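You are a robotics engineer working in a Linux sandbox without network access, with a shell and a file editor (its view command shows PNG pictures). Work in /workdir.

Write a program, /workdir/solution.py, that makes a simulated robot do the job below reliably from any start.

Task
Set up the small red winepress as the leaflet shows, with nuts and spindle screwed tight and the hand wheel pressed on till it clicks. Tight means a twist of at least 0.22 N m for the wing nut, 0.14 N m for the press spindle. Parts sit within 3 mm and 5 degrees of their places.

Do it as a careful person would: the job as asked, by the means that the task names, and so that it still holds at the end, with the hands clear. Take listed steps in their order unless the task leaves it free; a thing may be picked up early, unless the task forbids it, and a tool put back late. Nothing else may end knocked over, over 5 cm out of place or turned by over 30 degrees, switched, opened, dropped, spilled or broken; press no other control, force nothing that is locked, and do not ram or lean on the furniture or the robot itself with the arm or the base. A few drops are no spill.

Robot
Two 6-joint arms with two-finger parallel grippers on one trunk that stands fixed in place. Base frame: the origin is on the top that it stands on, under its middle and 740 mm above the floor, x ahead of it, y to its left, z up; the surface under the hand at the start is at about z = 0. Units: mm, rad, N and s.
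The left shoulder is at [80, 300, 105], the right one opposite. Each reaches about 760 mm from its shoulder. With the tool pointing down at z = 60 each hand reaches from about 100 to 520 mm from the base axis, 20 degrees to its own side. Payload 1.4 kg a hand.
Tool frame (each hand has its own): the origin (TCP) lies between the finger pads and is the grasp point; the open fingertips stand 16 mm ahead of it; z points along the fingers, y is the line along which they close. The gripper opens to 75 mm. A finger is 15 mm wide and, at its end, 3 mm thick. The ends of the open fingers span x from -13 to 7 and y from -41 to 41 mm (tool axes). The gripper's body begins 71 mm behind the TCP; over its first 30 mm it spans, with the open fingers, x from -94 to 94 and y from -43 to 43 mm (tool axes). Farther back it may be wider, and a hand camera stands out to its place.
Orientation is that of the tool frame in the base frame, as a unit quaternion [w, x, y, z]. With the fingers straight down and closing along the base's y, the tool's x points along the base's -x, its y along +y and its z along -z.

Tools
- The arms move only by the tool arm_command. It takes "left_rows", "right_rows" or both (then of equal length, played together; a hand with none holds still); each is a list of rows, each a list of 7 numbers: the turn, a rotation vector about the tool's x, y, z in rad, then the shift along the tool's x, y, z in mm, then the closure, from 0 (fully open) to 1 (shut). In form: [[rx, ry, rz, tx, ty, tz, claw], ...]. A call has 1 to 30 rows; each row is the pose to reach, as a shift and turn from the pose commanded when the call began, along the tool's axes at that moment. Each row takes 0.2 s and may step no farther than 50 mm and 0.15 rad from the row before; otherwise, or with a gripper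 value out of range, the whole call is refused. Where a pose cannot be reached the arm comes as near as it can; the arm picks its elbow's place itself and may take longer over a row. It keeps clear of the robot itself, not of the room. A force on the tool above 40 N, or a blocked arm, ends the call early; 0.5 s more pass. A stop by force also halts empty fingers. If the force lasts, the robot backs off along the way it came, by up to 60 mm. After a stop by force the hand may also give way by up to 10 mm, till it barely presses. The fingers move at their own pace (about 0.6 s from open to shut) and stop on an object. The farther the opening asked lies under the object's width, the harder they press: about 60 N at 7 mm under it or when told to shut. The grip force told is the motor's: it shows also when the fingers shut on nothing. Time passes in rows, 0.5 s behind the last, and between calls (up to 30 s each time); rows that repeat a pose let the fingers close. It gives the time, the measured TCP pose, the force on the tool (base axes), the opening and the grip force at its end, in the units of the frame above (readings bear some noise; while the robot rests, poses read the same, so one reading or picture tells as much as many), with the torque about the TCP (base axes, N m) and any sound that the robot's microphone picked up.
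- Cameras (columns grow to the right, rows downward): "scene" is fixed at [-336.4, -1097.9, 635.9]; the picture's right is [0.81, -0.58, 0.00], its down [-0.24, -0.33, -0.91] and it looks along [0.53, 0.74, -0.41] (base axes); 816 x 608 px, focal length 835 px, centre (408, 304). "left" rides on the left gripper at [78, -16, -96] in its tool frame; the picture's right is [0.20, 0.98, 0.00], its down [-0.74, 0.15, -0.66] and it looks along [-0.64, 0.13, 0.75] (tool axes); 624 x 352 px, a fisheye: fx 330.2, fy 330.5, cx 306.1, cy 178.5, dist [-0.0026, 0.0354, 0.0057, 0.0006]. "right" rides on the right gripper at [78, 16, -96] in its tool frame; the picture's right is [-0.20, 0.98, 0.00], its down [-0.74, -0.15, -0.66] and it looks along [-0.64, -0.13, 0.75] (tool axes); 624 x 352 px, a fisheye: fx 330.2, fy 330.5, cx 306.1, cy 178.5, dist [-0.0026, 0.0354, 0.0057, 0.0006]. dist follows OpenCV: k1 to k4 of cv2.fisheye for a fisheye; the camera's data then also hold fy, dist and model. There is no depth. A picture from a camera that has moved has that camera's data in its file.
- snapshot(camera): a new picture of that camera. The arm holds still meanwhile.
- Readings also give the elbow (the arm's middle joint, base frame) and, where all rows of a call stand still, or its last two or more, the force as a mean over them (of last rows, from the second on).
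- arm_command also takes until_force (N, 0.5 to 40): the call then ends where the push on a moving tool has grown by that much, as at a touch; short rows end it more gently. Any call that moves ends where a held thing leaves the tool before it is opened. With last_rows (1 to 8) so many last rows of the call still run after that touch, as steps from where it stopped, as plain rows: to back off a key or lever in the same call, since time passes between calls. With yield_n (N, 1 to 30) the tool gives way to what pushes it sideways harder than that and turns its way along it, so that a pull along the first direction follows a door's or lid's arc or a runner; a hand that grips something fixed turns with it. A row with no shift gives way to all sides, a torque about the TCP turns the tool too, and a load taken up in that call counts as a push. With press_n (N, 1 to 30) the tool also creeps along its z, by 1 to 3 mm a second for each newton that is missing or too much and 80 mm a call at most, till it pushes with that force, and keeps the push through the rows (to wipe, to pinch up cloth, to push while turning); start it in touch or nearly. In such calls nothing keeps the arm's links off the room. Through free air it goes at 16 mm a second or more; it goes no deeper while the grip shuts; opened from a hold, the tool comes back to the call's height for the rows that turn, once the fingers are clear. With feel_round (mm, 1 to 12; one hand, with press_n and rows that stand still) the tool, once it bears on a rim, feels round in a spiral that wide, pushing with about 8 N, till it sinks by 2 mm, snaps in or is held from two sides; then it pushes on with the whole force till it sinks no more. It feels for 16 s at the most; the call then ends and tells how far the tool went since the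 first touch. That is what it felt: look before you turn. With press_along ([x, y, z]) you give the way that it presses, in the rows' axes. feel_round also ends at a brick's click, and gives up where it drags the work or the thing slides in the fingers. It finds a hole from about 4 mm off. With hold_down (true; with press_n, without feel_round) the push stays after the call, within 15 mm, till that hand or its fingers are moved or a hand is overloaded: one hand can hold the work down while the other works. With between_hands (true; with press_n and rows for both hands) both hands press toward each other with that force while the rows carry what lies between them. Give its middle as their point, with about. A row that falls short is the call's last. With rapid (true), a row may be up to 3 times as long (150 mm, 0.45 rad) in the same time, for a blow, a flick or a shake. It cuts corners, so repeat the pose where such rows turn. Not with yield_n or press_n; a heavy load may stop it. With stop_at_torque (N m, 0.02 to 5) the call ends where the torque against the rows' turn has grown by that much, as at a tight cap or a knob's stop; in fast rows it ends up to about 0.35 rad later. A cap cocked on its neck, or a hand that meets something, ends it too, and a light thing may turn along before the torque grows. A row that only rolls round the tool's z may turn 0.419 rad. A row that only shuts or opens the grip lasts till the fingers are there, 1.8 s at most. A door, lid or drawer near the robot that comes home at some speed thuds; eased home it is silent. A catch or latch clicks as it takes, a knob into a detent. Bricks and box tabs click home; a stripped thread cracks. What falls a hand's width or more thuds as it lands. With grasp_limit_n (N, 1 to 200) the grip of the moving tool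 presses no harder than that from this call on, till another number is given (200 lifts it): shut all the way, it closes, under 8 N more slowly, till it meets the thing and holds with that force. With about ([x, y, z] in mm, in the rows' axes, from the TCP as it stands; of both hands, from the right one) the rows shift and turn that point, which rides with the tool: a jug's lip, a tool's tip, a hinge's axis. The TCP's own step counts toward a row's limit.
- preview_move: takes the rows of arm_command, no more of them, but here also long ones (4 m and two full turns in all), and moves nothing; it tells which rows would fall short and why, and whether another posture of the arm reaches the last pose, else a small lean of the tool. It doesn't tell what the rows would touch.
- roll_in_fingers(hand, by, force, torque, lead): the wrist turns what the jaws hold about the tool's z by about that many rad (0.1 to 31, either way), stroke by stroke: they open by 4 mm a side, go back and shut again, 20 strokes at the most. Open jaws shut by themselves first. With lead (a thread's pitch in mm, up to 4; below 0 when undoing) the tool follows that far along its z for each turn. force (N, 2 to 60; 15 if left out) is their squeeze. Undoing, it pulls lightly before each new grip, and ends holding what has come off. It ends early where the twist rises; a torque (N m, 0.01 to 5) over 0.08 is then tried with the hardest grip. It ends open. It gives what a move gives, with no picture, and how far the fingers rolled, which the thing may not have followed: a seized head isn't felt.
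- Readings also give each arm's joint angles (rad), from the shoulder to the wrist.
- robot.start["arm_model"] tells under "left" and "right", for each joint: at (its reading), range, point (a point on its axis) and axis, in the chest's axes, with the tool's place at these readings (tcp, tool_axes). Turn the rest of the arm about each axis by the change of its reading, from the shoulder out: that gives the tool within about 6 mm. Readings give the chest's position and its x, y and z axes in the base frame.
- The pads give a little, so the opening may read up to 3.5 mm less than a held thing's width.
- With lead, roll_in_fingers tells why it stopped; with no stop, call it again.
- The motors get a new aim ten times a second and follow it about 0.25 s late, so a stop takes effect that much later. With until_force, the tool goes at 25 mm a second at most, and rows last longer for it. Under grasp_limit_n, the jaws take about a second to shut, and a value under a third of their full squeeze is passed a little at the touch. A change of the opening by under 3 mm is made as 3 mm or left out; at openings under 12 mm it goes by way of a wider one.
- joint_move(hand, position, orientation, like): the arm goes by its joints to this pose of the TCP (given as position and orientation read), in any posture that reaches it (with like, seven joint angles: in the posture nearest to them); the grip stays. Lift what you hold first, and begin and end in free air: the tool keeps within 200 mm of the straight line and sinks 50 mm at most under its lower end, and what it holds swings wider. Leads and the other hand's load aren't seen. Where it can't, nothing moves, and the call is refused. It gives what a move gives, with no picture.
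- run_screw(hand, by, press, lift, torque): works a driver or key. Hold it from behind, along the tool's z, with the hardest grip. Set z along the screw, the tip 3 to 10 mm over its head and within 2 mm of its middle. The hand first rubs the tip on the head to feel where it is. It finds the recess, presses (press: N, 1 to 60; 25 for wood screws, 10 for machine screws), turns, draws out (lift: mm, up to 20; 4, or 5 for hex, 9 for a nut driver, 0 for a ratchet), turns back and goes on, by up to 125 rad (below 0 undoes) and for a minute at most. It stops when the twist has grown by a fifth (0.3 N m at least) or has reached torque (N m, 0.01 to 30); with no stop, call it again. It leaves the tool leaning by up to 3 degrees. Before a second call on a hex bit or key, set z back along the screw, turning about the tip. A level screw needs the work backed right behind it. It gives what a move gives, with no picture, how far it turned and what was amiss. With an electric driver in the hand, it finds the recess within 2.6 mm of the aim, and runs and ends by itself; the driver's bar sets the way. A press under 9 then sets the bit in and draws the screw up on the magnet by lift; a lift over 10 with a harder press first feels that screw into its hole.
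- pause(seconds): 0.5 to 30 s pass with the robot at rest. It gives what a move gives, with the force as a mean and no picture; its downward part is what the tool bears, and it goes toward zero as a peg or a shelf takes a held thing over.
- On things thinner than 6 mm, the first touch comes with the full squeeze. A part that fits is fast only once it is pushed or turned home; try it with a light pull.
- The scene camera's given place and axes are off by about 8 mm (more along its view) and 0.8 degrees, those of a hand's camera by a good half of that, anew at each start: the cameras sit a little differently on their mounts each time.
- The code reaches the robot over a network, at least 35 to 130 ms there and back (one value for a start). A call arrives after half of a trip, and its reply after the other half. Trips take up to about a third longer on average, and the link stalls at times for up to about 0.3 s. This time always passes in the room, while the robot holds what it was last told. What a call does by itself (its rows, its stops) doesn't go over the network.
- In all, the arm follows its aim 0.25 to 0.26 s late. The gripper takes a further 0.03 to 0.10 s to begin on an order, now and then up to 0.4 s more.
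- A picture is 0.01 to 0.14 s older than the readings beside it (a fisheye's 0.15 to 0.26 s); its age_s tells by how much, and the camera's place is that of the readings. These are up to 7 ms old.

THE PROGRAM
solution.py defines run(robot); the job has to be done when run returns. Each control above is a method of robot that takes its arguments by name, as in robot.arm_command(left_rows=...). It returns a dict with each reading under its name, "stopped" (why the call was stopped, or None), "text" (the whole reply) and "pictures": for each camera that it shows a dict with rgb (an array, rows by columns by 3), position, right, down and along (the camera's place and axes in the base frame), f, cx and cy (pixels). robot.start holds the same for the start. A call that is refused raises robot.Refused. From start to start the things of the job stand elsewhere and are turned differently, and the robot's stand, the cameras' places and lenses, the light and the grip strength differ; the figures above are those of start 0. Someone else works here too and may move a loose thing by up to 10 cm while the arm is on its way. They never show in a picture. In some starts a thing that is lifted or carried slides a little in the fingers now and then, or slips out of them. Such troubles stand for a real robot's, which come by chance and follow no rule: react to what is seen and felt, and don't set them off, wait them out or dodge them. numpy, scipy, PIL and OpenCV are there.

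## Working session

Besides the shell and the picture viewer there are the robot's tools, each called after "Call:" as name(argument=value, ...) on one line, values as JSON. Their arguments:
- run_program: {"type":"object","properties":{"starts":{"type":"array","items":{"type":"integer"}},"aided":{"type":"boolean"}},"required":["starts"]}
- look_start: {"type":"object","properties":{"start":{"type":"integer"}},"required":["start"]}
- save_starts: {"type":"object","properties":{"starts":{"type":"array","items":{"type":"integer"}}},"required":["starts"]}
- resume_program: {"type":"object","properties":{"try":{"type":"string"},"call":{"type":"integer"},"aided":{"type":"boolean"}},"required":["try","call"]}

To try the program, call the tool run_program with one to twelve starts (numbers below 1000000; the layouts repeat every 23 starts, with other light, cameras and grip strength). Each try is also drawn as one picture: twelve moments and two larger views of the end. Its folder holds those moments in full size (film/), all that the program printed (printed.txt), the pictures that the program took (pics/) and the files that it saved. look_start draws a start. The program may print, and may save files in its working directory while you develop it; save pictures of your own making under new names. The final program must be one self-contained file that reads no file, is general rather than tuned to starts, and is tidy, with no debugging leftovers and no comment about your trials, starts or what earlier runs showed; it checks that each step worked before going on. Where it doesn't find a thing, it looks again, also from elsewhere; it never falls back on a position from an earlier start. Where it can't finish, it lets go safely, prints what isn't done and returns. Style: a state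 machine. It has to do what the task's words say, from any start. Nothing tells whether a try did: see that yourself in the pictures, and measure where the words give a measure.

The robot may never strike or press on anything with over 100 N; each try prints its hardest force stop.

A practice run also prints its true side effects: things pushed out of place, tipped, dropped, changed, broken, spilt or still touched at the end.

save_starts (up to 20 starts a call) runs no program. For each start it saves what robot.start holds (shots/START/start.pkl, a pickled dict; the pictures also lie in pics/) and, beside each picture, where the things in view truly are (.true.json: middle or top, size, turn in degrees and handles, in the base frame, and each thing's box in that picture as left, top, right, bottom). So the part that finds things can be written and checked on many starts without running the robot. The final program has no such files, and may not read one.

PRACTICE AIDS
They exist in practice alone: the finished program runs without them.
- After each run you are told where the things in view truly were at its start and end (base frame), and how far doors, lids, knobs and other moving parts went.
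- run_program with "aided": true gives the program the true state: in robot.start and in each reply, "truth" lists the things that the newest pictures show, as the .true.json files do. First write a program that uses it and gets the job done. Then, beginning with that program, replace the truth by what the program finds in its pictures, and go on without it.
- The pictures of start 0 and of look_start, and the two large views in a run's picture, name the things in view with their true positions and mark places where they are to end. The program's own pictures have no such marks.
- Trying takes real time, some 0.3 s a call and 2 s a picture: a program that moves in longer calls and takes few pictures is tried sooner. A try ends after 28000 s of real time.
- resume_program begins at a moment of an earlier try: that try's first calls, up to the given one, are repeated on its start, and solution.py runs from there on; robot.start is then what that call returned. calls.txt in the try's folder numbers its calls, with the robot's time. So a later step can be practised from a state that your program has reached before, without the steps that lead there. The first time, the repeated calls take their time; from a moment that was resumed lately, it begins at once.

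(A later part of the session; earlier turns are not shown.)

```bash
cd /workdir; cat src/00*.py src/10_geometry.py src/20_shapes.py
```

```text
import functools
import itertools

import cv2
import numpy as np
from scipy.spatial.transform import Rotation

# ---------------------------------------------------------------------------
# Rigid motions (4 x 4 matrices in mm; most functions also take stacks of them)
# ---------------------------------------------------------------------------

UP = np.array([0.0, 0.0, 1.0])
DEG = np.pi / 180
inv = np.linalg.inv


def norm(v):
    return np.linalg.norm(v, axis=-1)


def unit(v):
    return v / (norm(v)[..., None] + 1e-12)


def shift(x=0.0, y=0.0, z=0.0):
    x, y, z = np.broadcast_arrays(x, y, z)
    T = np.tile(np.eye(4), x.shape + (1, 1))
    T[..., 0, 3], T[..., 1, 3], T[..., 2, 3] = x, y, z
    return T


def turn(axis, angle):
    angle = np.asarray(angle, float)
    i, j = (axis + 1) % 3, (axis + 2) % 3
    T = np.tile(np.eye(4), angle.shape + (1, 1))
    T[..., i, i] = T[..., j, j] = np.cos(angle)
    T[..., j, i], T[..., i, j] = np.sin(angle), -np.sin(angle)
    return T


def motion(v):
    """The motion of a six-vector: shift, then rotation vector."""
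    v = np.asarray(v, float)
    T = shift(v[..., 0], v[..., 1], v[..., 2])
    R = Rotation.from_rotvec(np.array(v[..., 3:]).reshape(-1, 3)).as_matrix()
    T[..., :3, :3] = R.reshape(v.shape[:-1] + (3, 3))
    return T


def six_vector(T):
    w = Rotation.from_matrix(T[..., :3, :3].reshape(-1, 3, 3)).as_rotvec()
    return np.concatenate([T[..., :3, 3], w.reshape(T.shape[:-2] + (3,))], -1)


def apply(T, points):
    points = np.asarray(points)
    origin = T[..., None, :3, 3] if points.ndim > 1 else T[..., :3, 3]
    return points @ np.swapaxes(T[..., :3, :3], -1, -2) + origin


def adjoint(T):
    """Carries a small motion (a six-vector) from T's frame into its parent's."""
    R = T[:3, :3]
    return np.block([[R, np.cross(T[:3, 3], R.T).T], [np.zeros((3, 3)), R]])


def about(point, T):
    """The motion T, carried out about a point."""
    return shift(*point) @ T @ shift(*-np.asarray(point, float))


def between(A, B, part):
    """Poses on the straight way from A to B."""
    return A @ motion(np.multiply.outer(part, six_vector(inv(A) @ B)))


def heading(v):
    return np.arctan2(v[..., 1], v[..., 0])


def angle_between(a, b):
    return np.arccos(np.clip((unit(a) * unit(b)).sum(-1), -1, 1))


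def wrap(angle, period=2 * np.pi):
    return (angle + period / 2) % period - period / 2


def lattice(*axes):
    return np.stack(np.meshgrid(*axes, indexing="ij"), -1).reshape(-1, len(axes))


def span(reach, step):
    n = int(round(reach / step))
    return np.arange(-n, n + 1) * float(step)


# ---------------------------------------------------------------------------
# Kinematics. `side` is +1 for the left arm and -1 for the right one.
# ---------------------------------------------------------------------------

JOINT_AXIS = (2, 1, 1, 1, 0, 2)
JOINT_LOW = np.array([-2.5, -1.535, 0.36, -1.535, -1.45, -2.059])
JOINT_HIGH = np.array([2.5, 2.059, 3.054, 1.535, 1.45, 2.059])
TCP_OFFSET = np.array([44.0, 0.0, 166.3])
LINK_MASSES = ((1, (0, 0, 132), 1.4), (2, (-55, 0, 125), 1.0), (3, (0, 0, 50), 0.45),
               (4, (0, 0, 0), 0.4), (5, (10, 0, 70), 0.8))


def links(q, side):
    """The frames of the six joints and of the tool."""
    q = np.asarray(q, float)
    steps = ((60, 300 * side, 0), (20, 0, 105), (0, 0, 264), (-60, 0, 245), (0, 0, 74), (0, 0, 0))
    frames, T = [], np.eye(4)
    for j, step in enumerate(steps):
        T = T @ shift(*step) @ turn(JOINT_AXIS[j], q[..., j])
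        frames.append(T)
    return frames + [T @ shift(*TCP_OFFSET)]


def forward(q, side):
    return links(q, side)[-1]


def inverse(T, side):
    """Joint angles for a tool pose; out of reach, they break the elbow's limit."""
    R = T[..., :3, :3]
    wrist = T[..., :3, 3] - R @ TCP_OFFSET - [60, 300 * side, 105]
    q1 = heading(wrist)
    A = turn(2, -q1)[..., :3, :3] @ R
    q5 = -np.arcsin(np.clip(A[..., 1, 2], -1, 1))
    q6 = np.arctan2(A[..., 1, 0], A[..., 1, 1])
    pitch = np.arctan2(A[..., 0, 2], A[..., 2, 2])
    r = norm(wrist[..., :2]) - 20 - 74 * np.sin(pitch)
    z = wrist[..., 2] - 74 * np.cos(pitch)
    upper, fore = 264.0, np.hypot(245, 60)
    bend = np.arccos(np.clip((r * r + z * z - upper ** 2 - fore ** 2) / (2 * upper * fore), -1, 1))
    q2 = np.arctan2(r, z) - np.arctan2(fore * np.sin(bend), upper + fore * np.cos(bend))
    q3 = bend + np.arctan2(60, 245)
    return np.stack([q1, q2, q3, wrap(pitch - q2 - q3), q5, q6], -1)


def joint_room(q):
    return np.minimum(q - JOINT_LOW, JOINT_HIGH - q).min(-1)


def jacobian(frames, point):
    """Rows per joint: the speed of a point on the tool, and the rate of turning."""
    axes = np.stack([frames[j][..., :3, JOINT_AXIS[j]] for j in range(6)], -2)
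    levers = np.stack([point - frames[j][..., :3, 3] for j in range(6)], -2)
    return np.concatenate([np.cross(axes, levers), axes], -1)


def gravity_torque(q):
    frames, torque = links(q, 0), np.zeros(np.shape(q))
    for link, centre, mass in LINK_MASSES:
        rise = jacobian(frames, apply(frames[link], centre))[..., :link + 1, 2]
        torque[..., :link + 1] -= 9.81e-3 * mass * rise
    return torque
# ---------------------------------------------------------------------------
# Shapes of the parts and of the gripper
# ---------------------------------------------------------------------------

def polygon(radius, z, corners, at=(0, 0)):
    """A level regular polygon. Up to eight corners, the radius is that of its flats."""
    a = (np.arange(corners) + 0.5) * 2 * np.pi / corners
    r = radius / np.cos(np.pi / corners) if corners <= 8 else radius
    return np.c_[at[0] + r * np.cos(a), at[1] + r * np.sin(a), np.full(corners, float(z))]


def rectangle(a, b, z, at=(0, 0)):
    return np.array([(a, b, z), (-a, b, z), (-a, -b, z), (a, -b, z)], float) + [*at, 0]


class Shape:
    """A rigid body: triangles that hide things, edges that show, solids to keep clear of."""

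    def __init__(self):
        self.triangles = np.zeros((0, 3, 3))
        self.ends = np.zeros((0, 2, 3))
        self.normals = np.zeros((0, 2, 3))
        self.sharp = np.zeros(0, bool)
        self.solids = []

    def middle(self):
        return (self.ends.min((0, 1)) + self.ends.max((0, 1))) / 2

    def radius(self):
        return norm(self.ends - self.middle).max()

    def skin(self):
        """Points spread evenly over the surface."""
        a, b, c = np.swapaxes(self.triangles, 0, 1)
        areas = np.cumsum(norm(np.cross(b - a, c - a)))
        faces = np.searchsorted(areas, (np.arange(150) + 0.5) / 150 * areas[-1])
        return np.einsum("pk,pkd->pd", np.random.default_rng(0).dirichlet([1, 1, 1], 150), self.triangles[faces])

    def add_edges(self, a, b, n1, n2, sharp):
        self.ends = np.r_[self.ends, np.stack([a, b], 1)]
        self.normals = np.r_[self.normals, np.stack([n1 + 0 * a, n2 + 0 * a], 1)]
        self.sharp = np.r_[self.sharp, sharp | np.zeros(len(a), bool)]

    def loft(self, rings, closed=False, T=np.eye(4), unseen=()):
        """Skins a stack of rings; the last joins the first if closed, else both get a lid."""
        rings = apply(T, np.array(rings, float))
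        if closed:
            low, high = rings, np.roll(rings, -1, 0)
        else:
            first, last = (0 * ring + ring.mean(0) for ring in rings[[0, -1]])
            low, high = np.r_[[first], rings], np.r_[rings, [last]]
        low_next, high_next = np.roll(low, -1, 1), np.roll(high, -1, 1)
        normals = unit(np.cross(high_next - low, high - low_next))
        faces = np.r_[np.stack([low, low_next, high_next], 2), np.stack([low, high_next, high], 2)]
        faces = faces.reshape(-1, 3, 3)
        areas = norm(np.cross(faces[:, 1] - faces[:, 0], faces[:, 2] - faces[:, 0]))
        self.triangles = np.r_[self.triangles, faces[areas > 1e-6]]
        for k, ring in enumerate(rings):
            n1, n2 = normals[[k - 1, k] if closed else [k, k + 1]]
            if k not in unseen:
                self.add_edges(ring, np.roll(ring, -1, 0), n1, n2, (n1 * n2).sum(1) < 0.85)
        for a, b, n1 in zip(low, high, normals):
            n2 = np.roll(n1, 1, 0)
            if np.ptp(n1, axis=0).max() > 0.05:
                self.add_edges(a, b, n1, n2, (n1 * n2).sum(1) < 0.85)
        return self

    def lathe(self, profile, corners=24, at=(0, 0), closed=False, unseen=()):
        self.loft([polygon(r, z, corners, at) for r, z in profile], closed, unseen=unseen)
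        return self

    def box(self, a, b, z0, z1, at=(0, 0), T=np.eye(4)):
        self.loft([rectangle(a, b, z0, at), rectangle(a, b, z1, at)], T=T)
        return self.brick(a, b, z0, z1, at, T)

    def mark(self, ring, T=np.eye(4)):
        """A line on a face that looks up, such as the rim of a hole."""
        ring = apply(T, ring)
        self.add_edges(ring, np.roll(ring, -1, 0), T[:3, 2], T[:3, 2], True)
        return self

    def brick(self, a, b, z0, z1, at=(0, 0), T=np.eye(4)):
        self.solids.append((inv(T @ shift(*at, (z0 + z1) / 2)), np.array([a, b, (z1 - z0) / 2]), None))
        return self

    def tube(self, r0, r1, z0, z1, at=(0, 0)):
        r0 = r0 or -r1
        half = np.array([r1 - r0, z1 - z0]) / 2
        self.solids.append((inv(shift(*at, (z0 + z1) / 2)), half, (r0 + r1) / 2))
        return self

    def distance(self, points):
        """Signed distance of points, in the shape's frame, from its solids."""
        nearest = np.inf
        for into, half, radius in self.solids:
            p = points @ into[:3, :3].T + into[:3, 3]
            if radius is not None:
                p = np.stack([np.hypot(p[..., 0], p[..., 1]) - radius, p[..., 2]], -1)
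            out = np.abs(p) - half
            nearest = np.minimum(nearest, norm(np.maximum(out, 0)) + np.minimum(out.max(-1), 0))
        return nearest


POST_Y, SHOULDER_Z, STUD_TOP = 90.0, 167.0, 192.0
TRAY_FLOOR, PLATE_TOP, BOARD_TOP = 56.0, 60.0, 6.0
BEAKER_SPOT = (-90.0, -90.0)
SLOT_RADIUS, RING_HEIGHT, STAVE_LENGTH = 47.4, 22.0, 90.0
HOOP_SKIRT, YOKE_HEIGHT, PLUNGER_HEIGHT, PARCEL_HEIGHT = 13.0, 14.0, 66.0, 36.0
SHANK_LENGTH, HEX_TOP, PEG_TOP = 48.5, 64.6, 78.0
RACK_PLACES = [shift(x, y, 6.0) for x in (-64.5, -21.5, 21.5, 64.5) for y in (-29.25, 29.25)]


def make_press():
    press = Shape().lathe([(78, 52), (78, 66), (74, 66), (74, TRAY_FLOOR)], 48)
    press.lathe([(37.4, TRAY_FLOOR), (37.4, PLATE_TOP)], 8)
    press.tube(0, 78, 0, TRAY_FLOOR).tube(74, 78, 52, 66).box(15, 103, 33, 48)
    for y in (-POST_Y, POST_Y):
        press.lathe([(7.4, 48), (7.4, SHOULDER_Z), (4, SHOULDER_Z), (4, STUD_TOP)], 20, (0, y))
        press.tube(0, 7.4, 48, SHOULDER_Z, (0, y)).tube(0, 4, SHOULDER_Z, STUD_TOP, (0, y))
    press.box(15, 8.6, 51, 63, (93, 0), turn(2, -135 * DEG))
    press.box(96.6, 115.6, 0, BOARD_TOP, (-27, -8))
    for radius in (28.5, 30.5):
        press.mark(polygon(radius, BOARD_TOP, 32, BEAKER_SPOT))
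    return press


def make_ring():
    ring = Shape().lathe([(56.6, 0), (56.6, RING_HEIGHT), (38, RING_HEIGHT), (38, 0)], 8, closed=True)
    for k in range(8):
        ring.mark(rectangle(6.3, 13.3, RING_HEIGHT, (SLOT_RADIUS, 0)), turn(2, k * np.pi / 4))
    return ring.tube(39, 59, 0, RING_HEIGHT)


def make_hoop():
    profile = [(57.9, 0), (57.9, 17), (42.9, 17), (42.9, HOOP_SKIRT), (54.5, HOOP_SKIRT), (54.5, 0)]
    return Shape().lathe(profile, 8, closed=True, unseen=(3, 4, 5)).tube(44, 60, 0, 17)


def make_yoke():
    yoke = Shape().box(104.7, 13.9, 0, YOKE_HEIGHT).mark(polygon(7.9, YOKE_HEIGHT, 16))
    for x in (-POST_Y, POST_Y):
        yoke.mark(polygon(4.9, YOKE_HEIGHT, 16, (x, 0)))
    return yoke


def make_nut():
    nut = Shape().lathe([(8.3, 0), (8.3, 11.2), (4.2, 11.2), (4.2, 0)], 20, closed=True)
    wing = np.array([(7.3, 2.7), (18.4, 8.3), (18.4, 21.9), (12.7, 21.9), (7.3, 11.5)])
    for angle in (0, np.pi):
        faces = [np.c_[wing, np.full(5, side)] for side in (-1.7, 1.7)]
        nut.loft(faces, T=turn(2, angle) @ turn(0, np.pi / 2))
    return nut.tube(0, 8.3, 0, 11.2).brick(18.4, 1.7, 7, 21.9)


def make_spindle():
    spindle = Shape().lathe([(6.9, 0), (6.9, SHANK_LENGTH)], 20).tube(0, 6.9, 0, PEG_TOP)
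    spindle.lathe([(13, SHANK_LENGTH), (13, HEX_TOP)], 6).tube(0, 14, SHANK_LENGTH, HEX_TOP)
    return spindle.lathe([(4.9, HEX_TOP), (4.9, PEG_TOP)], 20)


def make_wheel():
    profile = [(28.7, 0), (28.7, 11), (23.5, 11), (23.5, 6), (10.5, 6), (10.5, 14), (5, 14), (5, 0)]
    return Shape().lathe(profile, 32, closed=True, unseen=(7,)).tube(0, 28.7, 0, 12)


def make_full_rack():
    rack = Shape().box(85.9, 54, 0, 25.7)
    for place in RACK_PLACES:
        rack.box(6, 13, 20, STAVE_LENGTH, T=place)
    return rack


FULL_RACK = make_full_rack()
SHAPES = {
    "press": make_press(),
    "ring": make_ring(),
    "hoop": make_hoop(),
    "yoke": make_yoke(),
    "nut": make_nut(),
    "spindle": make_spindle(),
    "wheel": make_wheel(),
    "stave": Shape().box(6, 13, 0, STAVE_LENGTH),
    "beaker": Shape().lathe([(24.8, 0), (27.2, 40), (24, 40), (22, 4)], 32, unseen=(3,)).tube(23, 27, 0, 40),
    "parcel": Shape().lathe([(27.2, 0), (29.1, 8), (29.1, 28.9), (25.2, PARCEL_HEIGHT)])
                     .tube(0, 29, 0, PARCEL_HEIGHT),
    "plunger": Shape().lathe([(36, 0), (36, 11.2), (13.7, 11.2), (13.7, PLUNGER_HEIGHT)], 32)
                      .tube(0, 36, 0, 11.2).tube(0, 13.7, 0, PLUNGER_HEIGHT),
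    "block": Shape().box(26.8, 26.8, 0, 34).mark(polygon(8, 34, 16)),
    "rack": Shape().box(85.9, 54, 0, 25.7),
}

FINGER_SECTIONS = ((-71, -60, -8, 4.5, 25), (-60, -60, 7, 5, 25), (-51, -60, 6.5, 3.4, 24.4),
                   (-10.5, -25, 6.5, 0.8, 7.5), (16, -5, 6.5, 0, 3))


def make_finger(side, grown=0.0):
    """Sections along the tool's z give the finger's back, front, inner and outer faces."""
    rings = np.array([[(front + grown, outer + grown, z), (max(0.6 * back, back) if z < 16 else back, outer + grown, z),
                       (back - grown, inner - grown, z), (front + grown, inner - grown, z)]
                      for z, back, front, inner, outer in FINGER_SECTIONS], float) * [1, side, 1]
    rings[-1, :, 2] += grown
    return Shape().loft(rings[:, ::side], unseen=(0,))


FINGERS = {side: make_finger(side) for side in (1, -1)}
THICK_FINGERS = {side: make_finger(side, 1.5) for side in (1, -1)}
GRIPPER_BODY = Shape().box(45, 70, -100, -62, (-36, 0))


def gripper_triangles(opening):
    fingers = [THICK_FINGERS[side].triangles + [0, side * opening / 2, 0] for side in (1, -1)]
    return np.concatenate([GRIPPER_BODY.triangles, *fingers])cat: 'src/00*.py': No such file or directory
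```

```bash
cd /workdir; cat src/30_belief.py src/40_vision.py
```

```text
# ---------------------------------------------------------------------------
# What is known about the arms and the things: one Gaussian over a tree of frames
# ---------------------------------------------------------------------------

class Unknown:
    """A pose or a list of numbers that the belief estimates."""

    def __init__(self, value, at):
        self.value, self.at = value, at


class Belief:
    def __init__(self):
        self.unknowns = []
        self.cov = np.zeros((0, 0))

    def add(self, value, spread):
        size = len(self.cov)
        self.unknowns.append(Unknown(value, slice(size, size + len(spread))))
        self.cov = np.pad(self.cov, (0, len(spread)))
        self.reset(self.unknowns[-1], value, spread)
        return self.unknowns[-1]

    def drop_after(self, count):
        del self.unknowns[count:]
        size = self.unknowns[-1].at.stop
        self.cov = self.cov[:size, :size]

    def reset(self, unknown, value, spread):
        unknown.value = value
        self.cov[unknown.at] = self.cov[:, unknown.at] = 0
        self.loosen(unknown, spread)

    def loosen(self, unknown, spread):
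        """Adds doubt: standard deviations, or a matrix whose columns are independent errors."""
        root = np.diag(spread) if np.ndim(spread) == 1 else spread
        self.cov[unknown.at, unknown.at] += root @ root.T

    def fade(self, unknown, kept, spread):
        """Lets a list of numbers drift back toward zero with the given spread."""
        unknown.value = unknown.value * kept
        self.cov[unknown.at] *= kept
        self.cov[:, unknown.at] *= kept
        self.loosen(unknown, np.sqrt(1 - kept ** 2) * spread)

    def save(self):
        return [unknown.value for unknown in self.unknowns], self.cov.copy()

    def restore(self, saved):
        for unknown, value in zip(self.unknowns, saved[0]):
            unknown.value = value
        self.cov = saved[1].copy()

    def update(self, rounds):
        """Iterated Kalman update. Each round lists (Jacobian, information, gradient) terms."""
        before, size = self.save()[0], len(self.cov)
        change, cov = np.zeros(size), self.cov
        for terms in rounds:
            information, gradient = np.zeros((size, size)), np.zeros(size)
            for G, H, g in terms:
                used = np.flatnonzero(G.any(0))
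                information[np.ix_(used, used)] += G[:, used].T @ H @ G[:, used]
                gradient += g @ G
            cov = np.linalg.solve(np.eye(size) + self.cov @ information, self.cov)
            change = cov @ (gradient + information @ change)
            for unknown, value in zip(self.unknowns, before):
                step = change[unknown.at]
                unknown.value = value + step if value.ndim == 1 else value @ motion(step)
        self.cov = (cov + cov.T) / 2


class Frame:
    """A frame whose pose in its parent frame is estimated."""

    def __init__(self, belief, parent, local):
        self.belief, self.parent, self.local = belief, parent, local

    @property
    def pose(self):
        return self.parent.pose @ self.local.value if self.parent else self.local.value

    def jacobian(self):
        """How the frame moves in the world with each number of the belief."""
        G = self.parent.jacobian() if self.parent else np.zeros((6, len(self.belief.cov)))
        G[:, self.local.at] += adjoint(self.pose)
        return G

    def relative(self, other):
        """This frame as the other sees it, and the Jacobian of that in its own axes."""
        pose = self.pose
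        return inv(other.pose) @ pose, adjoint(inv(pose)) @ (self.jacobian() - other.jacobian())


class Tool(Frame):
    """The true tool frame: joint readings plus their offsets, flex under gravity and slack."""

    def __init__(self, base, side, errors, slack, q):
        super().__init__(base.belief, base, None)
        self.side, self.errors, self.slack, self.q = side, errors, slack, q

    def joint_error(self, q):
        offset, flex = self.errors.value.reshape(2, 6)
        return offset + flex * gravity_torque(q) + self.slack.value

    def pose_at(self, q):
        return self.parent.pose @ forward(q + self.joint_error(q), self.side)

    def joints_for(self, pose):
        """The joint readings at which the tool truly has this pose."""
        true = inverse(inv(self.parent.pose) @ pose, self.side)
        return true - self.joint_error(true - self.joint_error(true))

    @property
    def pose(self):
        return self.pose_at(self.q)

    def jacobian(self):
        frames = self.parent.pose @ np.array(links(self.q + self.joint_error(self.q), self.side))
        columns = jacobian(frames, np.zeros(3)).T
        G = self.parent.jacobian()
        G[:, self.errors.at] = np.c_[columns, columns * gravity_torque(self.q)]
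        G[:, self.slack.at] = columns
        return G


class Thing(Frame):
    """A part, lying on the table, seated on another part or held by a tool."""

    def __init__(self, belief, kind):
        super().__init__(belief, None, belief.add(np.eye(4), np.zeros(6)))
        self.kind, self.shape = kind, SHAPES[kind]
        self.known = self.seated = False

    def errors(self, spread, axes):
        """Errors along and about the given axes through the thing's middle, in its own frame."""
        pose = self.pose
        frame = np.array(axes)
        frame[:3, 3] = apply(pose, self.shape.middle)
        return adjoint(inv(pose) @ frame) * spread

    def put(self, pose, spread, parent=None, axes=np.eye(4)):
        self.parent, self.known = parent, True
        self.local.value = inv(parent.pose) @ pose if parent else pose
        self.belief.reset(self.local, self.local.value, self.errors(spread, axes))

    def loosen(self, spread, axes=np.eye(4)):
        self.belief.loosen(self.local, self.errors(spread, axes))
# ---------------------------------------------------------------------------
# Pictures: projection, edges and features
# ---------------------------------------------------------------------------

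NUDGE = np.array([0.05] * 3 + [2e-4] * 3)
NUDGES = motion(np.diag(NUDGE))
OPPONENT_COLOURS = np.float32([[0.33, 0.8, 0.3], [0.33, -0.8, 0.3], [0.33, 0, -0.6]])


def hidden(points, triangles, slack=1.0):
    """Which points lie behind a triangle, as seen from the origin."""
    if not len(triangles) or not len(points):
        return np.zeros(len(points), bool)
    sides = np.cross(triangles, np.roll(triangles, -1, 1))
    volume = (sides[:, 0] * triangles[:, 2]).sum(1)
    sides, volume = np.float32(sides[volume < 0]), np.float32(volume[volume < 0])
    rays = np.float32(points * (1 - slack / norm(points))[:, None])
    a, b, c = (rays @ sides[:, k].T for k in range(3))
    return ((np.maximum(np.maximum(a, b), c) <= 0) & (a + b + c < volume)).any(1)


def sample(image, uv, how=cv2.INTER_LINEAR):
    return cv2.remap(image, np.float32(uv), None, how, borderMode=cv2.BORDER_REPLICATE)


def colour_gradients(rgb):
    """The gradients of three opponent colours, and how large noise makes them."""
    colours = cv2.GaussianBlur(np.float32(rgb), (0, 0), 0.6) @ OPPONENT_COLOURS
    gx, gy = cv2.Sobel(colours, -1, 1, 0) / 8, cv2.Sobel(colours, -1, 0, 1) / 8
    return gx, gy, 0.7 + 0.012 * cv2.blur(colours[..., 0], (9, 9))


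def edge_maps(gx, gy, noise):
    """For eight directions of the normal: how surely an edge runs through each pixel."""
    xx, xy, yy = (np.einsum("ijk,ijk->ij", a, b) / noise ** 2 for a, b in ((gx, gx), (gx, gy), (gy, gy)))
    maps = []
    for angle in np.arange(8) * np.pi / 8:
        c, s = float(np.cos(angle)), float(np.sin(angle))
        across = np.abs(c * c * xx + 2 * c * s * xy + s * s * yy)
        edge = np.maximum(0, np.sqrt(across) - 2 * np.sqrt(np.abs(xx + yy - across))) ** 2
        maps.append(edge / (edge + 6))
    return maps


def tints(rgb):
    """Redness, yellowness and brightness, on a log scale."""
    return np.log(np.float32(rgb) + 20) @ np.float32([[1, 0, 0], [-1, 1, 1], [0, -1, 0]])


def normal_index(tangent):
    return np.rint(heading(tangent) * 8 / np.pi + 4).astype(int) % 8


class Picture:
    """A picture of a hand's fisheye camera. `eye` is its frame, `wood` the table's tint in that camera."""

    def __init__(self, data, eye, opening, wood):
        self.rgb, self.eye, self.opening, self.wood = data["rgb"], eye, opening, wood
        self.focal = np.array([data["f"], data["fy"]])
        self.centre = np.array([data["cx"], data["cy"]])
        self.lens = np.r_[np.asarray(data["dist"], float)[::-1], 1]
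        self.size = np.array(self.rgb.shape[1::-1])
        self.gx, self.gy, self.noise = colour_gradients(self.rgb)
        self.place_gripper()

    def place_gripper(self):
        self.gripper = apply(inv(self.eye.local.value), gripper_triangles(self.opening))

    def project(self, points):
        r = np.hypot(points[..., 0], points[..., 1]) + 1e-9
        angle = np.arctan2(r, points[..., 2])
        scale = angle * np.polyval(self.lens, angle ** 2) / r
        return points[..., :2] * scale[..., None] * self.focal + self.centre

    def rays(self, uv):
        xy = (uv - self.centre) / self.focal
        angle = r = norm(xy)[..., None] + 1e-9
        for _ in range(8):
            angle = r / np.polyval(self.lens, angle ** 2)
        return np.concatenate([xy / r * np.sin(angle), np.cos(angle)], -1)

    def inside(self, uv, border=3):
        return ((uv > border) & (uv < self.size - 1 - border)).all(-1)

    def shows(self, points, screens):
        """Which points, given in the camera's frame, are in the picture and behind none of the screens."""
        shown = self.inside(self.project(points))
        for triangles in screens:
            shown[shown] = ~hidden(points[shown], triangles)
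        return shown

    def tints_at(self, points):
        return tints(sample(self.rgb, self.project(points)[None])[0]) if len(points) else np.zeros((0, 3))

    def against_wood(self, tint):
        """A tint less the wood's, free of the camera's colour cast and saturation."""
        return (tint - self.wood) / [self.wood[1] + self.wood[0], self.wood[1] + self.wood[0], 1]

    def open_pixels(self):
        """An image that is 0 where the gripper is in the way and 1 elsewhere."""
        mask = np.ones(self.rgb.shape[:2], np.float32)
        corners = self.gripper[(self.gripper[..., 2] > 1).all(1)]
        along = np.linspace(0, 1, 6)[:, None]
        rims = corners[:, :, None] * (1 - along) + np.roll(corners, -1, 1)[:, :, None] * along
        for rim in self.project(rims).reshape(len(corners), -1, 2):
            cv2.fillPoly(mask, [np.int32(np.rint(rim))], 0)
        return cv2.erode(mask, np.ones((7, 7)), borderValue=0)

    def features(self):
        """Rays and descriptors of SIFT features off the gripper."""
        grey = cv2.createCLAHE(2.0, (6, 4)).apply(cv2.cvtColor(self.rgb, cv2.COLOR_RGB2GRAY))
        sift = cv2.SIFT_create(1500, contrastThreshold=0.015)
        points, descriptors = sift.detectAndCompute(grey, np.uint8(self.open_pixels()))
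        if len(points) < 2:
            return np.zeros((0, 3)), np.zeros((0, 128))
        uv = np.array([point.pt for point in points]) - 0.25
        return self.rays(uv), np.sqrt(descriptors / descriptors.sum(1, keepdims=True))


def outline(shape, T, step):
    """Points and tangents on the edges that show from the origin, `step` radians apart."""
    facing = (shape.normals * (inv(T)[:3, 3] - shape.ends[:, :1])).sum(2) > 0
    ends = shape.ends[(facing[:, 0] != facing[:, 1]) | (shape.sharp & facing[:, 0])]
    seen = apply(T, ends)
    lengths = norm(unit(seen[:, 0]) - unit(seen[:, 1])) / step
    total = np.r_[0, np.cumsum(lengths)]
    at = np.arange(0.5, total[-1])
    edge = np.searchsorted(total, at) - 1
    tangents = ends[edge, 1] - ends[edge, 0]
    points = ends[edge, 0] + ((at - total[edge]) / lengths[edge])[:, None] * tangents
    shown = ~hidden(apply(T, points), apply(T, shape.triangles))
    return points[shown], unit(tangents[shown])


class Edges:
    """The outline of a shape in a picture, with the picture's edges near each of its points."""

    def __init__(self, picture, shape, T, screens, reach):
        self.picture = picture
        points, tangents = outline(shape, T, 4 / picture.focal[0])
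        seen = apply(T, points)
        shown = picture.shows(seen, screens)
        self.points, self.tangents = points[shown], tangents[shown]
        self.count = len(self.points)
        self.share = self.count / max(len(points), 1)
        if self.count:
            self.uv = picture.project(seen[shown])
            along = unit(picture.project(apply(T, self.points + 0.1 * self.tangents)) - self.uv)
            self.across = along[:, ::-1] * [1, -1]
            self.collect(along, reach)

    def collect(self, along, reach):
        """Keeps the four strongest edges on the normal of each point."""
        picture, steps = self.picture, span(reach, 0.5)
        lines = self.uv[:, None] + steps[:, None] * self.across[:, None]
        gx, gy = (sum(sample(g, lines + k * along[:, None], cv2.INTER_CUBIC) for k in (-1, 0, 1)) / 3
                  for g in (picture.gx, picture.gy))
        slope, skew = (norm(gx * d[:, :1, None] + gy * d[:, 1:, None]) for d in (self.across, along))
        strength = np.maximum(0, slope - 1.5 * skew) / sample(picture.noise, lines)
        a, b, c = slope[:, :-2], slope[:, 1:-1], slope[:, 2:]
        strength = strength[:, 1:-1] * ((b >= a) & (b > c))
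        places = steps[1:-1] + 0.25 * (a - c) / np.minimum(a - 2 * b + c, -1e-6)
        best = np.argsort(-strength, 1)[:, :4]
        strength = np.take_along_axis(strength, best, 1)
        self.found = np.take_along_axis(places, best, 1).clip(-reach, reach)
        self.trust = strength ** 2 / (strength ** 2 + 4) * np.sqrt(strength / (strength[:, :1] + 1e-6))

    def offsets(self, T):
        return ((self.picture.project(apply(T, self.points)) - self.uv) * self.across).sum(-1)

    def agreement(self, T, blur):
        """For each point, how well an edge of the picture lies on it."""
        misses = self.found - self.offsets(T)[..., None]
        return (self.trust * np.exp(-0.5 * (misses / blur) ** 2)).max(-1)

    def pull(self, T, blur):
        """Information and gradient for a small motion of the shape in its own axes."""
        offsets = self.offsets(T)
        misses = self.found - offsets[:, None]
        shares = self.trust * np.exp(-0.5 * (misses / blur) ** 2)
        total = shares.sum(1)
        miss = (shares * misses).sum(1) / (total + 1e-9)
        J = (self.offsets(T @ NUDGES) - offsets) / NUDGE[:, None]
        weighted = J * total / (total + 0.15) / blur ** 2
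        damping = np.eye(6) + weighted @ J.T @ self.common_error(T)
        return np.linalg.solve(damping, weighted @ J.T), np.linalg.solve(damping, weighted @ miss)

    def common_error(self, T):
        """The covariance of errors that all points share, which their number doesn't lessen."""
        middle = self.points.mean(0)
        sight = middle - inv(T)[:3, 3]
        sideways = 0.2 * norm(sight) / self.picture.focal[0]
        turning = sideways / (norm(self.points - middle).mean() + 1)
        cov = np.diag([sideways ** 2] * 3 + [turning ** 2] * 3)
        cov[:3, :3] += np.outer(sight, sight) * turning ** 2
        carry = adjoint(shift(*middle))
        return carry @ cov @ carry.T


class Overlap:
    """Features that two pictures share."""

    def __init__(self, first, second, features):
        self.eyes = first.eye, second.eye
        (rays_a, a), (rays_b, b) = features[first], features[second]
        self.rays = np.zeros((2, 0, 3))
        if len(a) and len(b):
            likeness = a @ b.T
            match, top = likeness.argmax(1), np.partition(likeness, -2, 1)[:, -2:]
            mutual = likeness.argmax(0)[match] == np.arange(len(a))
            good = mutual & (1 - top[:, 1] < 0.6 * (1 - top[:, 0])) & (top[:, 1] > 0.85)
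            self.rays = np.stack([rays_a[good], rays_b[match[good]]])

    def geometry(self, A, B):
        """Per feature: the pixels by which its rays miss each other, where they cross and how sharply."""
        a, b = (rays @ np.swapaxes(T[..., :3, :3], -1, -2) for rays, T in zip(self.rays, (A, B)))
        start = A[..., None, :3, 3]
        baseline = B[..., None, :3, 3] - start
        ta, tb, ab = np.cross(baseline, a), np.cross(baseline, b), np.cross(a, b)
        miss = 330 * (ta * b).sum(-1) / np.sqrt((ta * ta + tb * tb).sum(-1) + 1e-9)
        depth = (tb * ab).sum(-1) / ((ab * ab).sum(-1) + 1e-12)
        return miss, start + depth[..., None] * a, np.where(depth > 100, norm(ab), 0)

    def term(self, blur):
        A, B = (eye.pose for eye in self.eyes)
        miss, _, crossing = self.geometry(A, B)
        J = np.concatenate([(self.geometry(*moved)[0] - miss) / NUDGE[:, None]
                            for moved in ((NUDGES @ A, B), (A, NUDGES @ B))])
        weighted = J * (crossing > 0) / (1 + (miss / blur) ** 2 / 2) ** 2 / blur ** 2
        return np.concatenate([eye.jacobian() for eye in self.eyes]), weighted @ J.T, -weighted @ miss

    def points(self):
        miss, points, crossing = self.geometry(*(eye.pose for eye in self.eyes))
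        return points[(np.abs(miss) < 0.8) & (crossing > 0.2)]
```

```bash
cd /workdir; cat src/50_search.py src/70_scene.py
```

```text
# ---------------------------------------------------------------------------
# Finding the table and the things on it
# ---------------------------------------------------------------------------

AREA = np.array([[20.0, -760.0], [780.0, 860.0]])
CELL = 2.0
LYING = turn(0, np.pi / 2)

# The ways in which a thing can rest on the table, each with the turn after which it looks the same.
RESTS = {
    "press": [(np.eye(4), 2 * np.pi)],
    "ring": [(np.eye(4), np.pi / 4)],
    "hoop": [(np.eye(4), np.pi / 4)],
    "yoke": [(np.eye(4), np.pi)],
    "rack": [(np.eye(4), np.pi)],
    "block": [(np.eye(4), np.pi / 2)],
    "beaker": [(np.eye(4), 0)],
    "parcel": [(np.eye(4), 0)],
    "plunger": [(np.eye(4), 0)],
    "wheel": [(np.eye(4), 0)],
    "nut": [(shift(z=8.3) @ LYING @ shift(z=-11), 2 * np.pi)],
    "spindle": [(shift(z=11.5) @ turn(0, 83 * DEG) @ turn(2, 30 * DEG) @ shift(z=-39), 2 * np.pi)],
    "stave": [(shift(z=6) @ turn(1, np.pi / 2) @ shift(z=-45), np.pi)],
}


# Redness, yellowness and brightness against the table's wood, and how much they vary.
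RED, BLACK, OAK = (0.7, -0.4, -0.5), (-0.25, -0.45, -0.75), (0.12, 0.2, -0.3)
TINTS = {
    "press": ((0.45, -0.15, -0.5), (0.3, 0.2, 0.4)), "hoop": (RED, (0.35, 0.2, 0.4)), "yoke": (RED, (0.35, 0.2, 0.4)),
    "ring": (BLACK, (0.15, 0.2, 0.3)), "wheel": (BLACK, (0.15, 0.2, 0.3)),
    "rack": (OAK, (0.12, 0.2, 0.3)), "stave": (OAK, (0.12, 0.2, 0.3)), "plunger": (OAK, (0.12, 0.2, 0.3)),
    "block": ((-0.03, 0, 0), (0.1, 0.15, 0.2)), "parcel": ((-0.06, -0.03, 0.02), (0.08, 0.12, 0.12)),
    "beaker": ((-0.06, -0.15, -0.2), (0.12, 0.15, 0.2)), "nut": ((-0.03, 0.4, -0.1), (0.12, 0.18, 0.3)),
    "spindle": ((-0.22, -0.42, -0.25), (0.1, 0.16, 0.3)),
}


def tint_misfit(kind, tint, channels=3):
    usual, spread = TINTS[kind]
    return (((tint - usual) / spread)[..., :channels] ** 2).sum(-1)


def level_grid(low, high, step):
    x, y = (np.arange(a, b, step) for a, b in zip(low, high))
    return np.stack(np.broadcast_arrays(x[:, None], y[None], 0.0), -1)


def table_plane(pictures):
    """The frame of the nearly level plane on which the pictures' textures agree best."""
    tile, heights = 10, span(40, 2)
    grid = level_grid((60, -700), (710, 800), 5)
    total, squares = np.zeros((2, len(heights)) + grid.shape[:2], np.float32)
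    for picture in pictures:
        grey = np.float32(picture.rgb).sum(2)
        fine = cv2.GaussianBlur(grey, (0, 0), 1.0) - cv2.GaussianBlur(grey, (0, 0), 2.5)
        fine *= picture.open_pixels() / np.sqrt(cv2.GaussianBlur(fine ** 2, (0, 0), 5) + 9)
        into = inv(picture.eye.pose)
        under, level, over = (picture.project(apply(into, grid + z * UP)) for z in (-40, 0, 40))
        for k, u in enumerate(heights / 40):
            texture = sample(fine, level + u * (over - under) / 2 + u * u * ((over + under) / 2 - level))
            total[k] += texture
            squares[k] += texture ** 2
    rows, columns = np.array(grid.shape[:2]) // tile
    match = (total ** 2 - squares).reshape(len(heights), rows, tile, columns, tile).mean((2, 4))
    match = np.arcsinh(match.reshape(len(heights), -1))
    middles = grid.reshape(rows, tile, columns, tile, 3).mean((1, 3)).reshape(-1, 3) - [350, 0, -1]
    plane = np.zeros(3)
    for steps in ((0.005, 0.003, 2), (0.001, 0.0006, 0.4)):
        planes = plane + lattice(span(12, 1), span(12, 1), span(12, 1)) * steps
        index = (planes @ middles.T - heights[0]) / 2
        scores = sum(np.interp(at, np.arange(len(heights)), m) for at, m in zip(index.T, match.T))
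        plane = planes[scores.argmax()]
    return motion([350, 0, plane[2], plane[1], -plane[0], 0]) @ shift(x=-350)


class TopView:
    """The pictures laid onto level planes, on which level edges keep their true shape."""

    MARGIN = 90

    def __init__(self, pictures, area):
        self.pictures, self.low = pictures, area[0]
        self.grid = level_grid(*area, CELL)
        self.masks = [picture.open_pixels() for picture in pictures]
        self.slices, self.paint = {}, self.tints(10)

    def layers(self, z):
        """Per picture: the window of cells that it shows, their colours and their weights."""
        for picture, mask in zip(self.pictures, self.masks):
            eye = picture.eye.pose
            into = inv(eye)
            coarse = self.grid[::8, ::8] + z * UP
            quality = ((eye[2, 3] - z) / norm(coarse - eye[:3, 3])).clip(0, 1)
            cells = np.argwhere((sample(mask, picture.project(apply(into, coarse))) > 0) & (quality > 0.5))
            if not len(cells):
                continue
            window = tuple(slice(max(0, 8 * a - 8), 8 * b + 9) for a, b in zip(cells.min(0), cells.max(0)))
            points = self.grid[window] + z * UP
            uv = picture.project(apply(into, points))
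            steep = ((eye[2, 3] - z) / norm(points - eye[:3, 3]) - 0.5).clip(0, 1)
            blur = max(0.3, 0.35 * CELL * picture.focal[0] / max(eye[2, 3] - z, 60))
            colours = sample(cv2.GaussianBlur(picture.rgb, (0, 0), blur), uv)
            yield picture, window, colours, np.float32(2 * steep * sample(mask, uv))

    def edges(self, z):
        if z not in self.slices:
            total = np.zeros((8,) + self.grid.shape[:2], np.float32)
            weights = np.full(self.grid.shape[:2], 0.1, np.float32)
            for _, window, colours, weight in self.layers(z):
                gx, gy, noise = colour_gradients(colours)
                for k, edge in enumerate(edge_maps(gy, gx, noise)):
                    total[k][window] += weight * edge
                weights[window] += weight
            spread = [cv2.GaussianBlur(cv2.dilate(edge / weights, np.ones((2, 2))), (0, 0), 0.7) for edge in total]
            self.slices[z] = [np.pad(np.int8(100 * (edge - cv2.blur(edge, (15, 15)))), self.MARGIN)
                              for edge in spread]
        return self.slices[z]

    def tints(self, z):
        """Each cell's tint against the wood; far from any tint where no picture shows the cell."""
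        total = np.zeros(self.grid.shape[:2] + (4,), np.float32) + [0.01, 0.01, 0.01, 1e-3]
        for picture, window, colours, weight in self.layers(z):
            total[window] += np.dstack([picture.against_wood(tints(colours)) * weight[..., None], weight])
        return np.float32(total[..., :3] / total[..., 3:])

    def candidates(self, kind, shape, rest, period, allowed, count):
        """The poses at which the shape's outline from above and its colour fit best."""
        far = turn(0, np.pi) @ shift(z=-3000) @ rest
        points, tangents = outline(shape, far, 2 / 3000)
        chosen = np.linspace(0, len(points) - 1, min(len(points), 70)).astype(int)
        points, tangents = apply(rest, points[chosen]), tangents[chosen] @ rest[:3, :3].T
        levels = np.array([6, 11, 16, 22, 26, 33, 39, 48, 60, 66, 96, 167, 192])
        levels = levels[np.abs(points[:, 2:] - levels).argmin(1)]
        rows, columns = self.grid.shape[:2]
        skin = apply(rest, shape.skin[::8])
        paint = np.exp(-tint_misfit(kind, self.paint, 2) / 2) * 20 * len(points) / len(skin)
        paint = np.pad(np.int16(paint), self.MARGIN)
        best, best_yaw = np.zeros((rows, columns), np.int16), np.zeros((rows, columns), np.float32)
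        for yaw in np.linspace(0, period, int(period * norm(points[:, :2]).mean() / 2.5) + 2)[:-1]:
            score = np.zeros((rows, columns), np.int16)
            cells = np.rint(apply(turn(2, yaw), points)[:, :2] / CELL).astype(int) + self.MARGIN
            for (i, j), k, z in zip(cells, normal_index(apply(turn(2, yaw), tangents)), levels):
                score += self.edges(z)[k][i:i + rows, j:j + columns]
            for i, j in np.rint(apply(turn(2, yaw), skin)[:, :2] / CELL).astype(int) + self.MARGIN:
                score += paint[i:i + rows, j:j + columns]
            best_yaw[score > best] = yaw
            np.maximum(best, score, out=best)
        poses, best = [], best * allowed
        for _ in range(count):
            i, j = np.unravel_index(best.argmax(), best.shape)
            poses.append((best[i, j] / len(points), shift(*self.grid[i, j] - [1, 1, 0]) @ turn(2, best_yaw[i, j]) @ rest))
            best[max(0, i - 6):i + 7, max(0, j - 6):j + 7] = 0
        return poses


class Guess:
    """A shape at a pose on the table, fitted to pictures and judged by them."""

    def __init__(self, kind, shape, pose, pictures, screens):
        self.kind, self.shape, self.pose = kind, shape, pose
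        views = [(picture, inv(picture.eye.pose)) for picture in pictures]
        for reach, blur in ((6, 2.5), (4, 1.2), (3, 0.8)):
            found = [(Edges(picture, shape, into @ self.pose, screens[picture], reach), into) for picture, into in views]
            found = [(edges, into) for edges, into in found if edges.share > 0.4 and edges.count > 8]
            found = sorted(found, key=lambda pair: -pair[0].count)[:5]
            views = [(edges.picture, into) for edges, into in found]
            for _ in range(3 if found else 0):
                self.slide(found, blur)
        self.support, self.tint = 0.0, np.zeros(3)
        if found:
            agreement = np.concatenate([edges.agreement(into @ self.pose, 0.8) for edges, into in found])
            self.support = agreement.sum() / (len(agreement) + 10)
            self.tint = np.median([self.tint_in(picture, into, screens[picture]) for picture, into in views], 0)

    @property
    def middle(self):
        return apply(self.pose, self.shape.middle)

    def slide(self, found, blur):
        frame = shift(*self.middle)
        ways = adjoint(inv(self.pose) @ frame)[:, [0, 1, 5]]
        H, g = map(sum, zip(*(edges.pull(into @ self.pose, blur) for edges, into in found)))
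        step = np.linalg.solve(ways.T @ H @ ways + np.diag([0.05, 0.05, 30]), ways.T @ g)
        self.pose = frame @ shift(*step[:2]) @ turn(2, step[2]) @ inv(frame) @ self.pose

    def tint_in(self, picture, into, screens):
        T = into @ self.pose
        skin, ground = apply(T, self.shape.skin), apply(into, polygon(self.shape.radius + 8, 0, 40, self.middle[:2]))
        own, around = (picture.tints_at(points[picture.shows(points, [apply(T, self.shape.triangles), *screens])])
                       for points in (skin, ground))
        if not len(own) or not len(around):
            return np.zeros(3)
        return np.r_[picture.against_wood(np.median(own, 0))[:2], np.median(own[:, 2]) - np.median(around[:, 2])]
# ---------------------------------------------------------------------------
# The scene: both arms and all things, kept up to date from pictures
# ---------------------------------------------------------------------------

# Postures of the left arm (mirrored for the right) whose pictures cover its side of the table.
SURVEY = np.array([
    [1.3, -0.15, 1.5, 1.4, 0.7, -1.9], [1.1, 0.2, 1.35, 1.3, 0.95, -1.85], [1.05, -0.35, 1.85, 1.4, 0.95, -1.85],
    [0.05, -0.1, 1.55, 1.25, 0.8, -1.8], [-0.35, 0.1, 1.25, 1.3, 0.45, -1.8], [-0.2, -0.4, 1.55, 1.45, 0, 0],
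    [-0.35, -0.2, 1.55, 1.45, -0.8, 1.85], [0.25, -0.1, 1.65, 1.3, -0.85, 1.8], [-0.3, -0.55, 1.85, 1.45, -0.9, 1.8]])
SURVEY_OPENINGS = (75, 15, 45, 15, 15, 75, 15, 30, 15)
PARK = np.array([0.6, -0.5, 1.6, 1.35, 0, 0])
ON_TABLE = np.array([1, 1, 0.02, 2e-4, 2e-4, 0.02])
COARSE_TO_FINE = ((12, 5), (8, 2.5), (4, 1.3), (3, 0.8))


def mirrored(q, side):
    return q * [side, 1, 1, 1, side, side]


class Sighting:
    """A shape that is fixed to a frame, as one picture shows it."""

    def __init__(self, picture, frame, shape, screens, reach, offset=np.eye(4)):
        self.picture, self.frame, self.offset = picture, frame, offset
        self.edges = Edges(picture, shape, self.pose, screens, reach)

    @property
    def pose(self):
        return inv(self.picture.eye.pose) @ self.frame.pose @ self.offset

    def term(self, blur):
        T, G = self.frame.relative(self.picture.eye)
        return (adjoint(inv(self.offset)) @ G, *self.edges.pull(T @ self.offset, blur))


class Scene:
    def __init__(self, robot):
        self.belief = Belief()
        self.arms = [Arm(robot, self.belief, hand) for hand in ("left", "right")]
        counts = dict.fromkeys(SHAPES, 1) | {"stave": 8, "nut": 2}
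        self.things = [Thing(self.belief, kind) for kind, count in counts.items() for _ in range(count)]

    def all(self, kind):
        return [thing for thing in self.things if thing.kind == kind]

    def one(self, kind):
        return self.all(kind)[0]

    def fit(self, sightings, schedule):
        """Updates the belief from the sightings that `sightings(reach)` makes, coarse to fine."""
        def rounds():
            for reach, blur in schedule:
                seen = [sighting for sighting in sightings(reach) if sighting.edges.count > 3]
                for _ in range(3):
                    yield [sighting.term(blur) for sighting in seen]
        self.belief.update(rounds())

    def sightings(self, pictures, things, reach):
        known = [thing for thing in self.things if thing.known]
        poses = np.array([thing.pose for thing in known])
        for picture in pictures:
            seen = inv(picture.eye.pose) @ poses
            middles = np.array([apply(T, thing.shape.middle) for T, thing in zip(seen, known)])
            cones = np.arcsin(np.minimum(1, [thing.shape.radius for thing in known] / norm(middles)))
            for k, thing in enumerate(known):
                if thing in things and angle_between(middles[k], UP) < 1.0 + cones[k]:
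                    near = np.flatnonzero(angle_between(middles, middles[k]) < cones + cones[k])
                    screens = [apply(seen[j], known[j].shape.triangles) for j in near if j != k]
                    yield Sighting(picture, thing, thing.shape, [picture.gripper] + screens, reach)

    def finger_sightings(self, pictures, reach):
        for picture, side in itertools.product(pictures, (1, -1)):
            others = np.r_[GRIPPER_BODY.triangles, FINGERS[-side].triangles - [0, side * picture.opening / 2, 0]]
            screens = [apply(inv(picture.eye.local.value), others)]
            yield Sighting(picture, picture.eye.parent, FINGERS[side], screens, reach, shift(y=side * picture.opening / 2))

    def survey(self):
        """Takes pictures from above with both hands. Each keeps the arm's slack at its moment."""
        for arm in self.arms:
            arm.fix_aim()
            part = np.linspace(0, 1, 9)[1:]
            lean = turn(2, arm.q[0]) @ turn(1, -0.55 * part) @ turn(2, -arm.q[0])
            lift = shift(z=(270 - arm.pose[2, 3]) * part) @ about(arm.pose[:3, 3], lean) @ arm.pose
            arm.follow(np.r_[arm.tool.joints_for(lift), [mirrored(PARK, arm.side)]])
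        pictures = []
        for arm in self.arms:
            for q, opening in zip(mirrored(SURVEY, arm.side), SURVEY_OPENINGS):
                arm.claw = 1 - opening / FULL_OPENING
                arm.follow(np.linspace(arm.q, q, 30))
                tool = Tool(arm.tool.parent, arm.side, arm.tool.errors, self.belief.add(np.zeros(6), SLACK), arm.q)
                pictures.append(arm.snapshot(Frame(self.belief, tool, arm.eye.local)))
            arm.follow(np.linspace(arm.q, mirrored(PARK, arm.side), 30))
        return pictures

    def calibrate(self, pictures):
        """Finds the arms' errors from the fingers, from shared features and from the table's plane."""
        self.fit(lambda reach: self.finger_sightings(pictures, reach), ((24, 10),) + COARSE_TO_FINE)
        for picture in pictures:
            picture.place_gripper()
        features = {picture: picture.features() for picture in pictures}
        overlaps = [Overlap(a, b, features) for a, b in itertools.combinations(pictures, 2)]
        overlaps = [overlap for overlap in overlaps if overlap.rays.shape[1] >= 8]
        self.belief.update([overlap.term(blur) for overlap in overlaps] for blur in (30, 20, 12, 8, 5, 3, 2, 1, 1))
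        table = table_plane(pictures)
        for arm in self.arms:
            arm.tool.parent.local.value = inv(table) @ arm.tool.parent.pose
        ahead = level_grid((120, -150), (500, 150), 10).reshape(-1, 3)
        for arm in self.arms:
            own = [(picture, apply(inv(picture.eye.pose), ahead)) for picture in pictures if picture.wood is arm.wood]
            seen = [picture.tints_at(points[picture.shows(points, [picture.gripper])]) for picture, points in own]
            arm.wood[:] = np.median(np.concatenate(seen), 0)
        return overlaps
```

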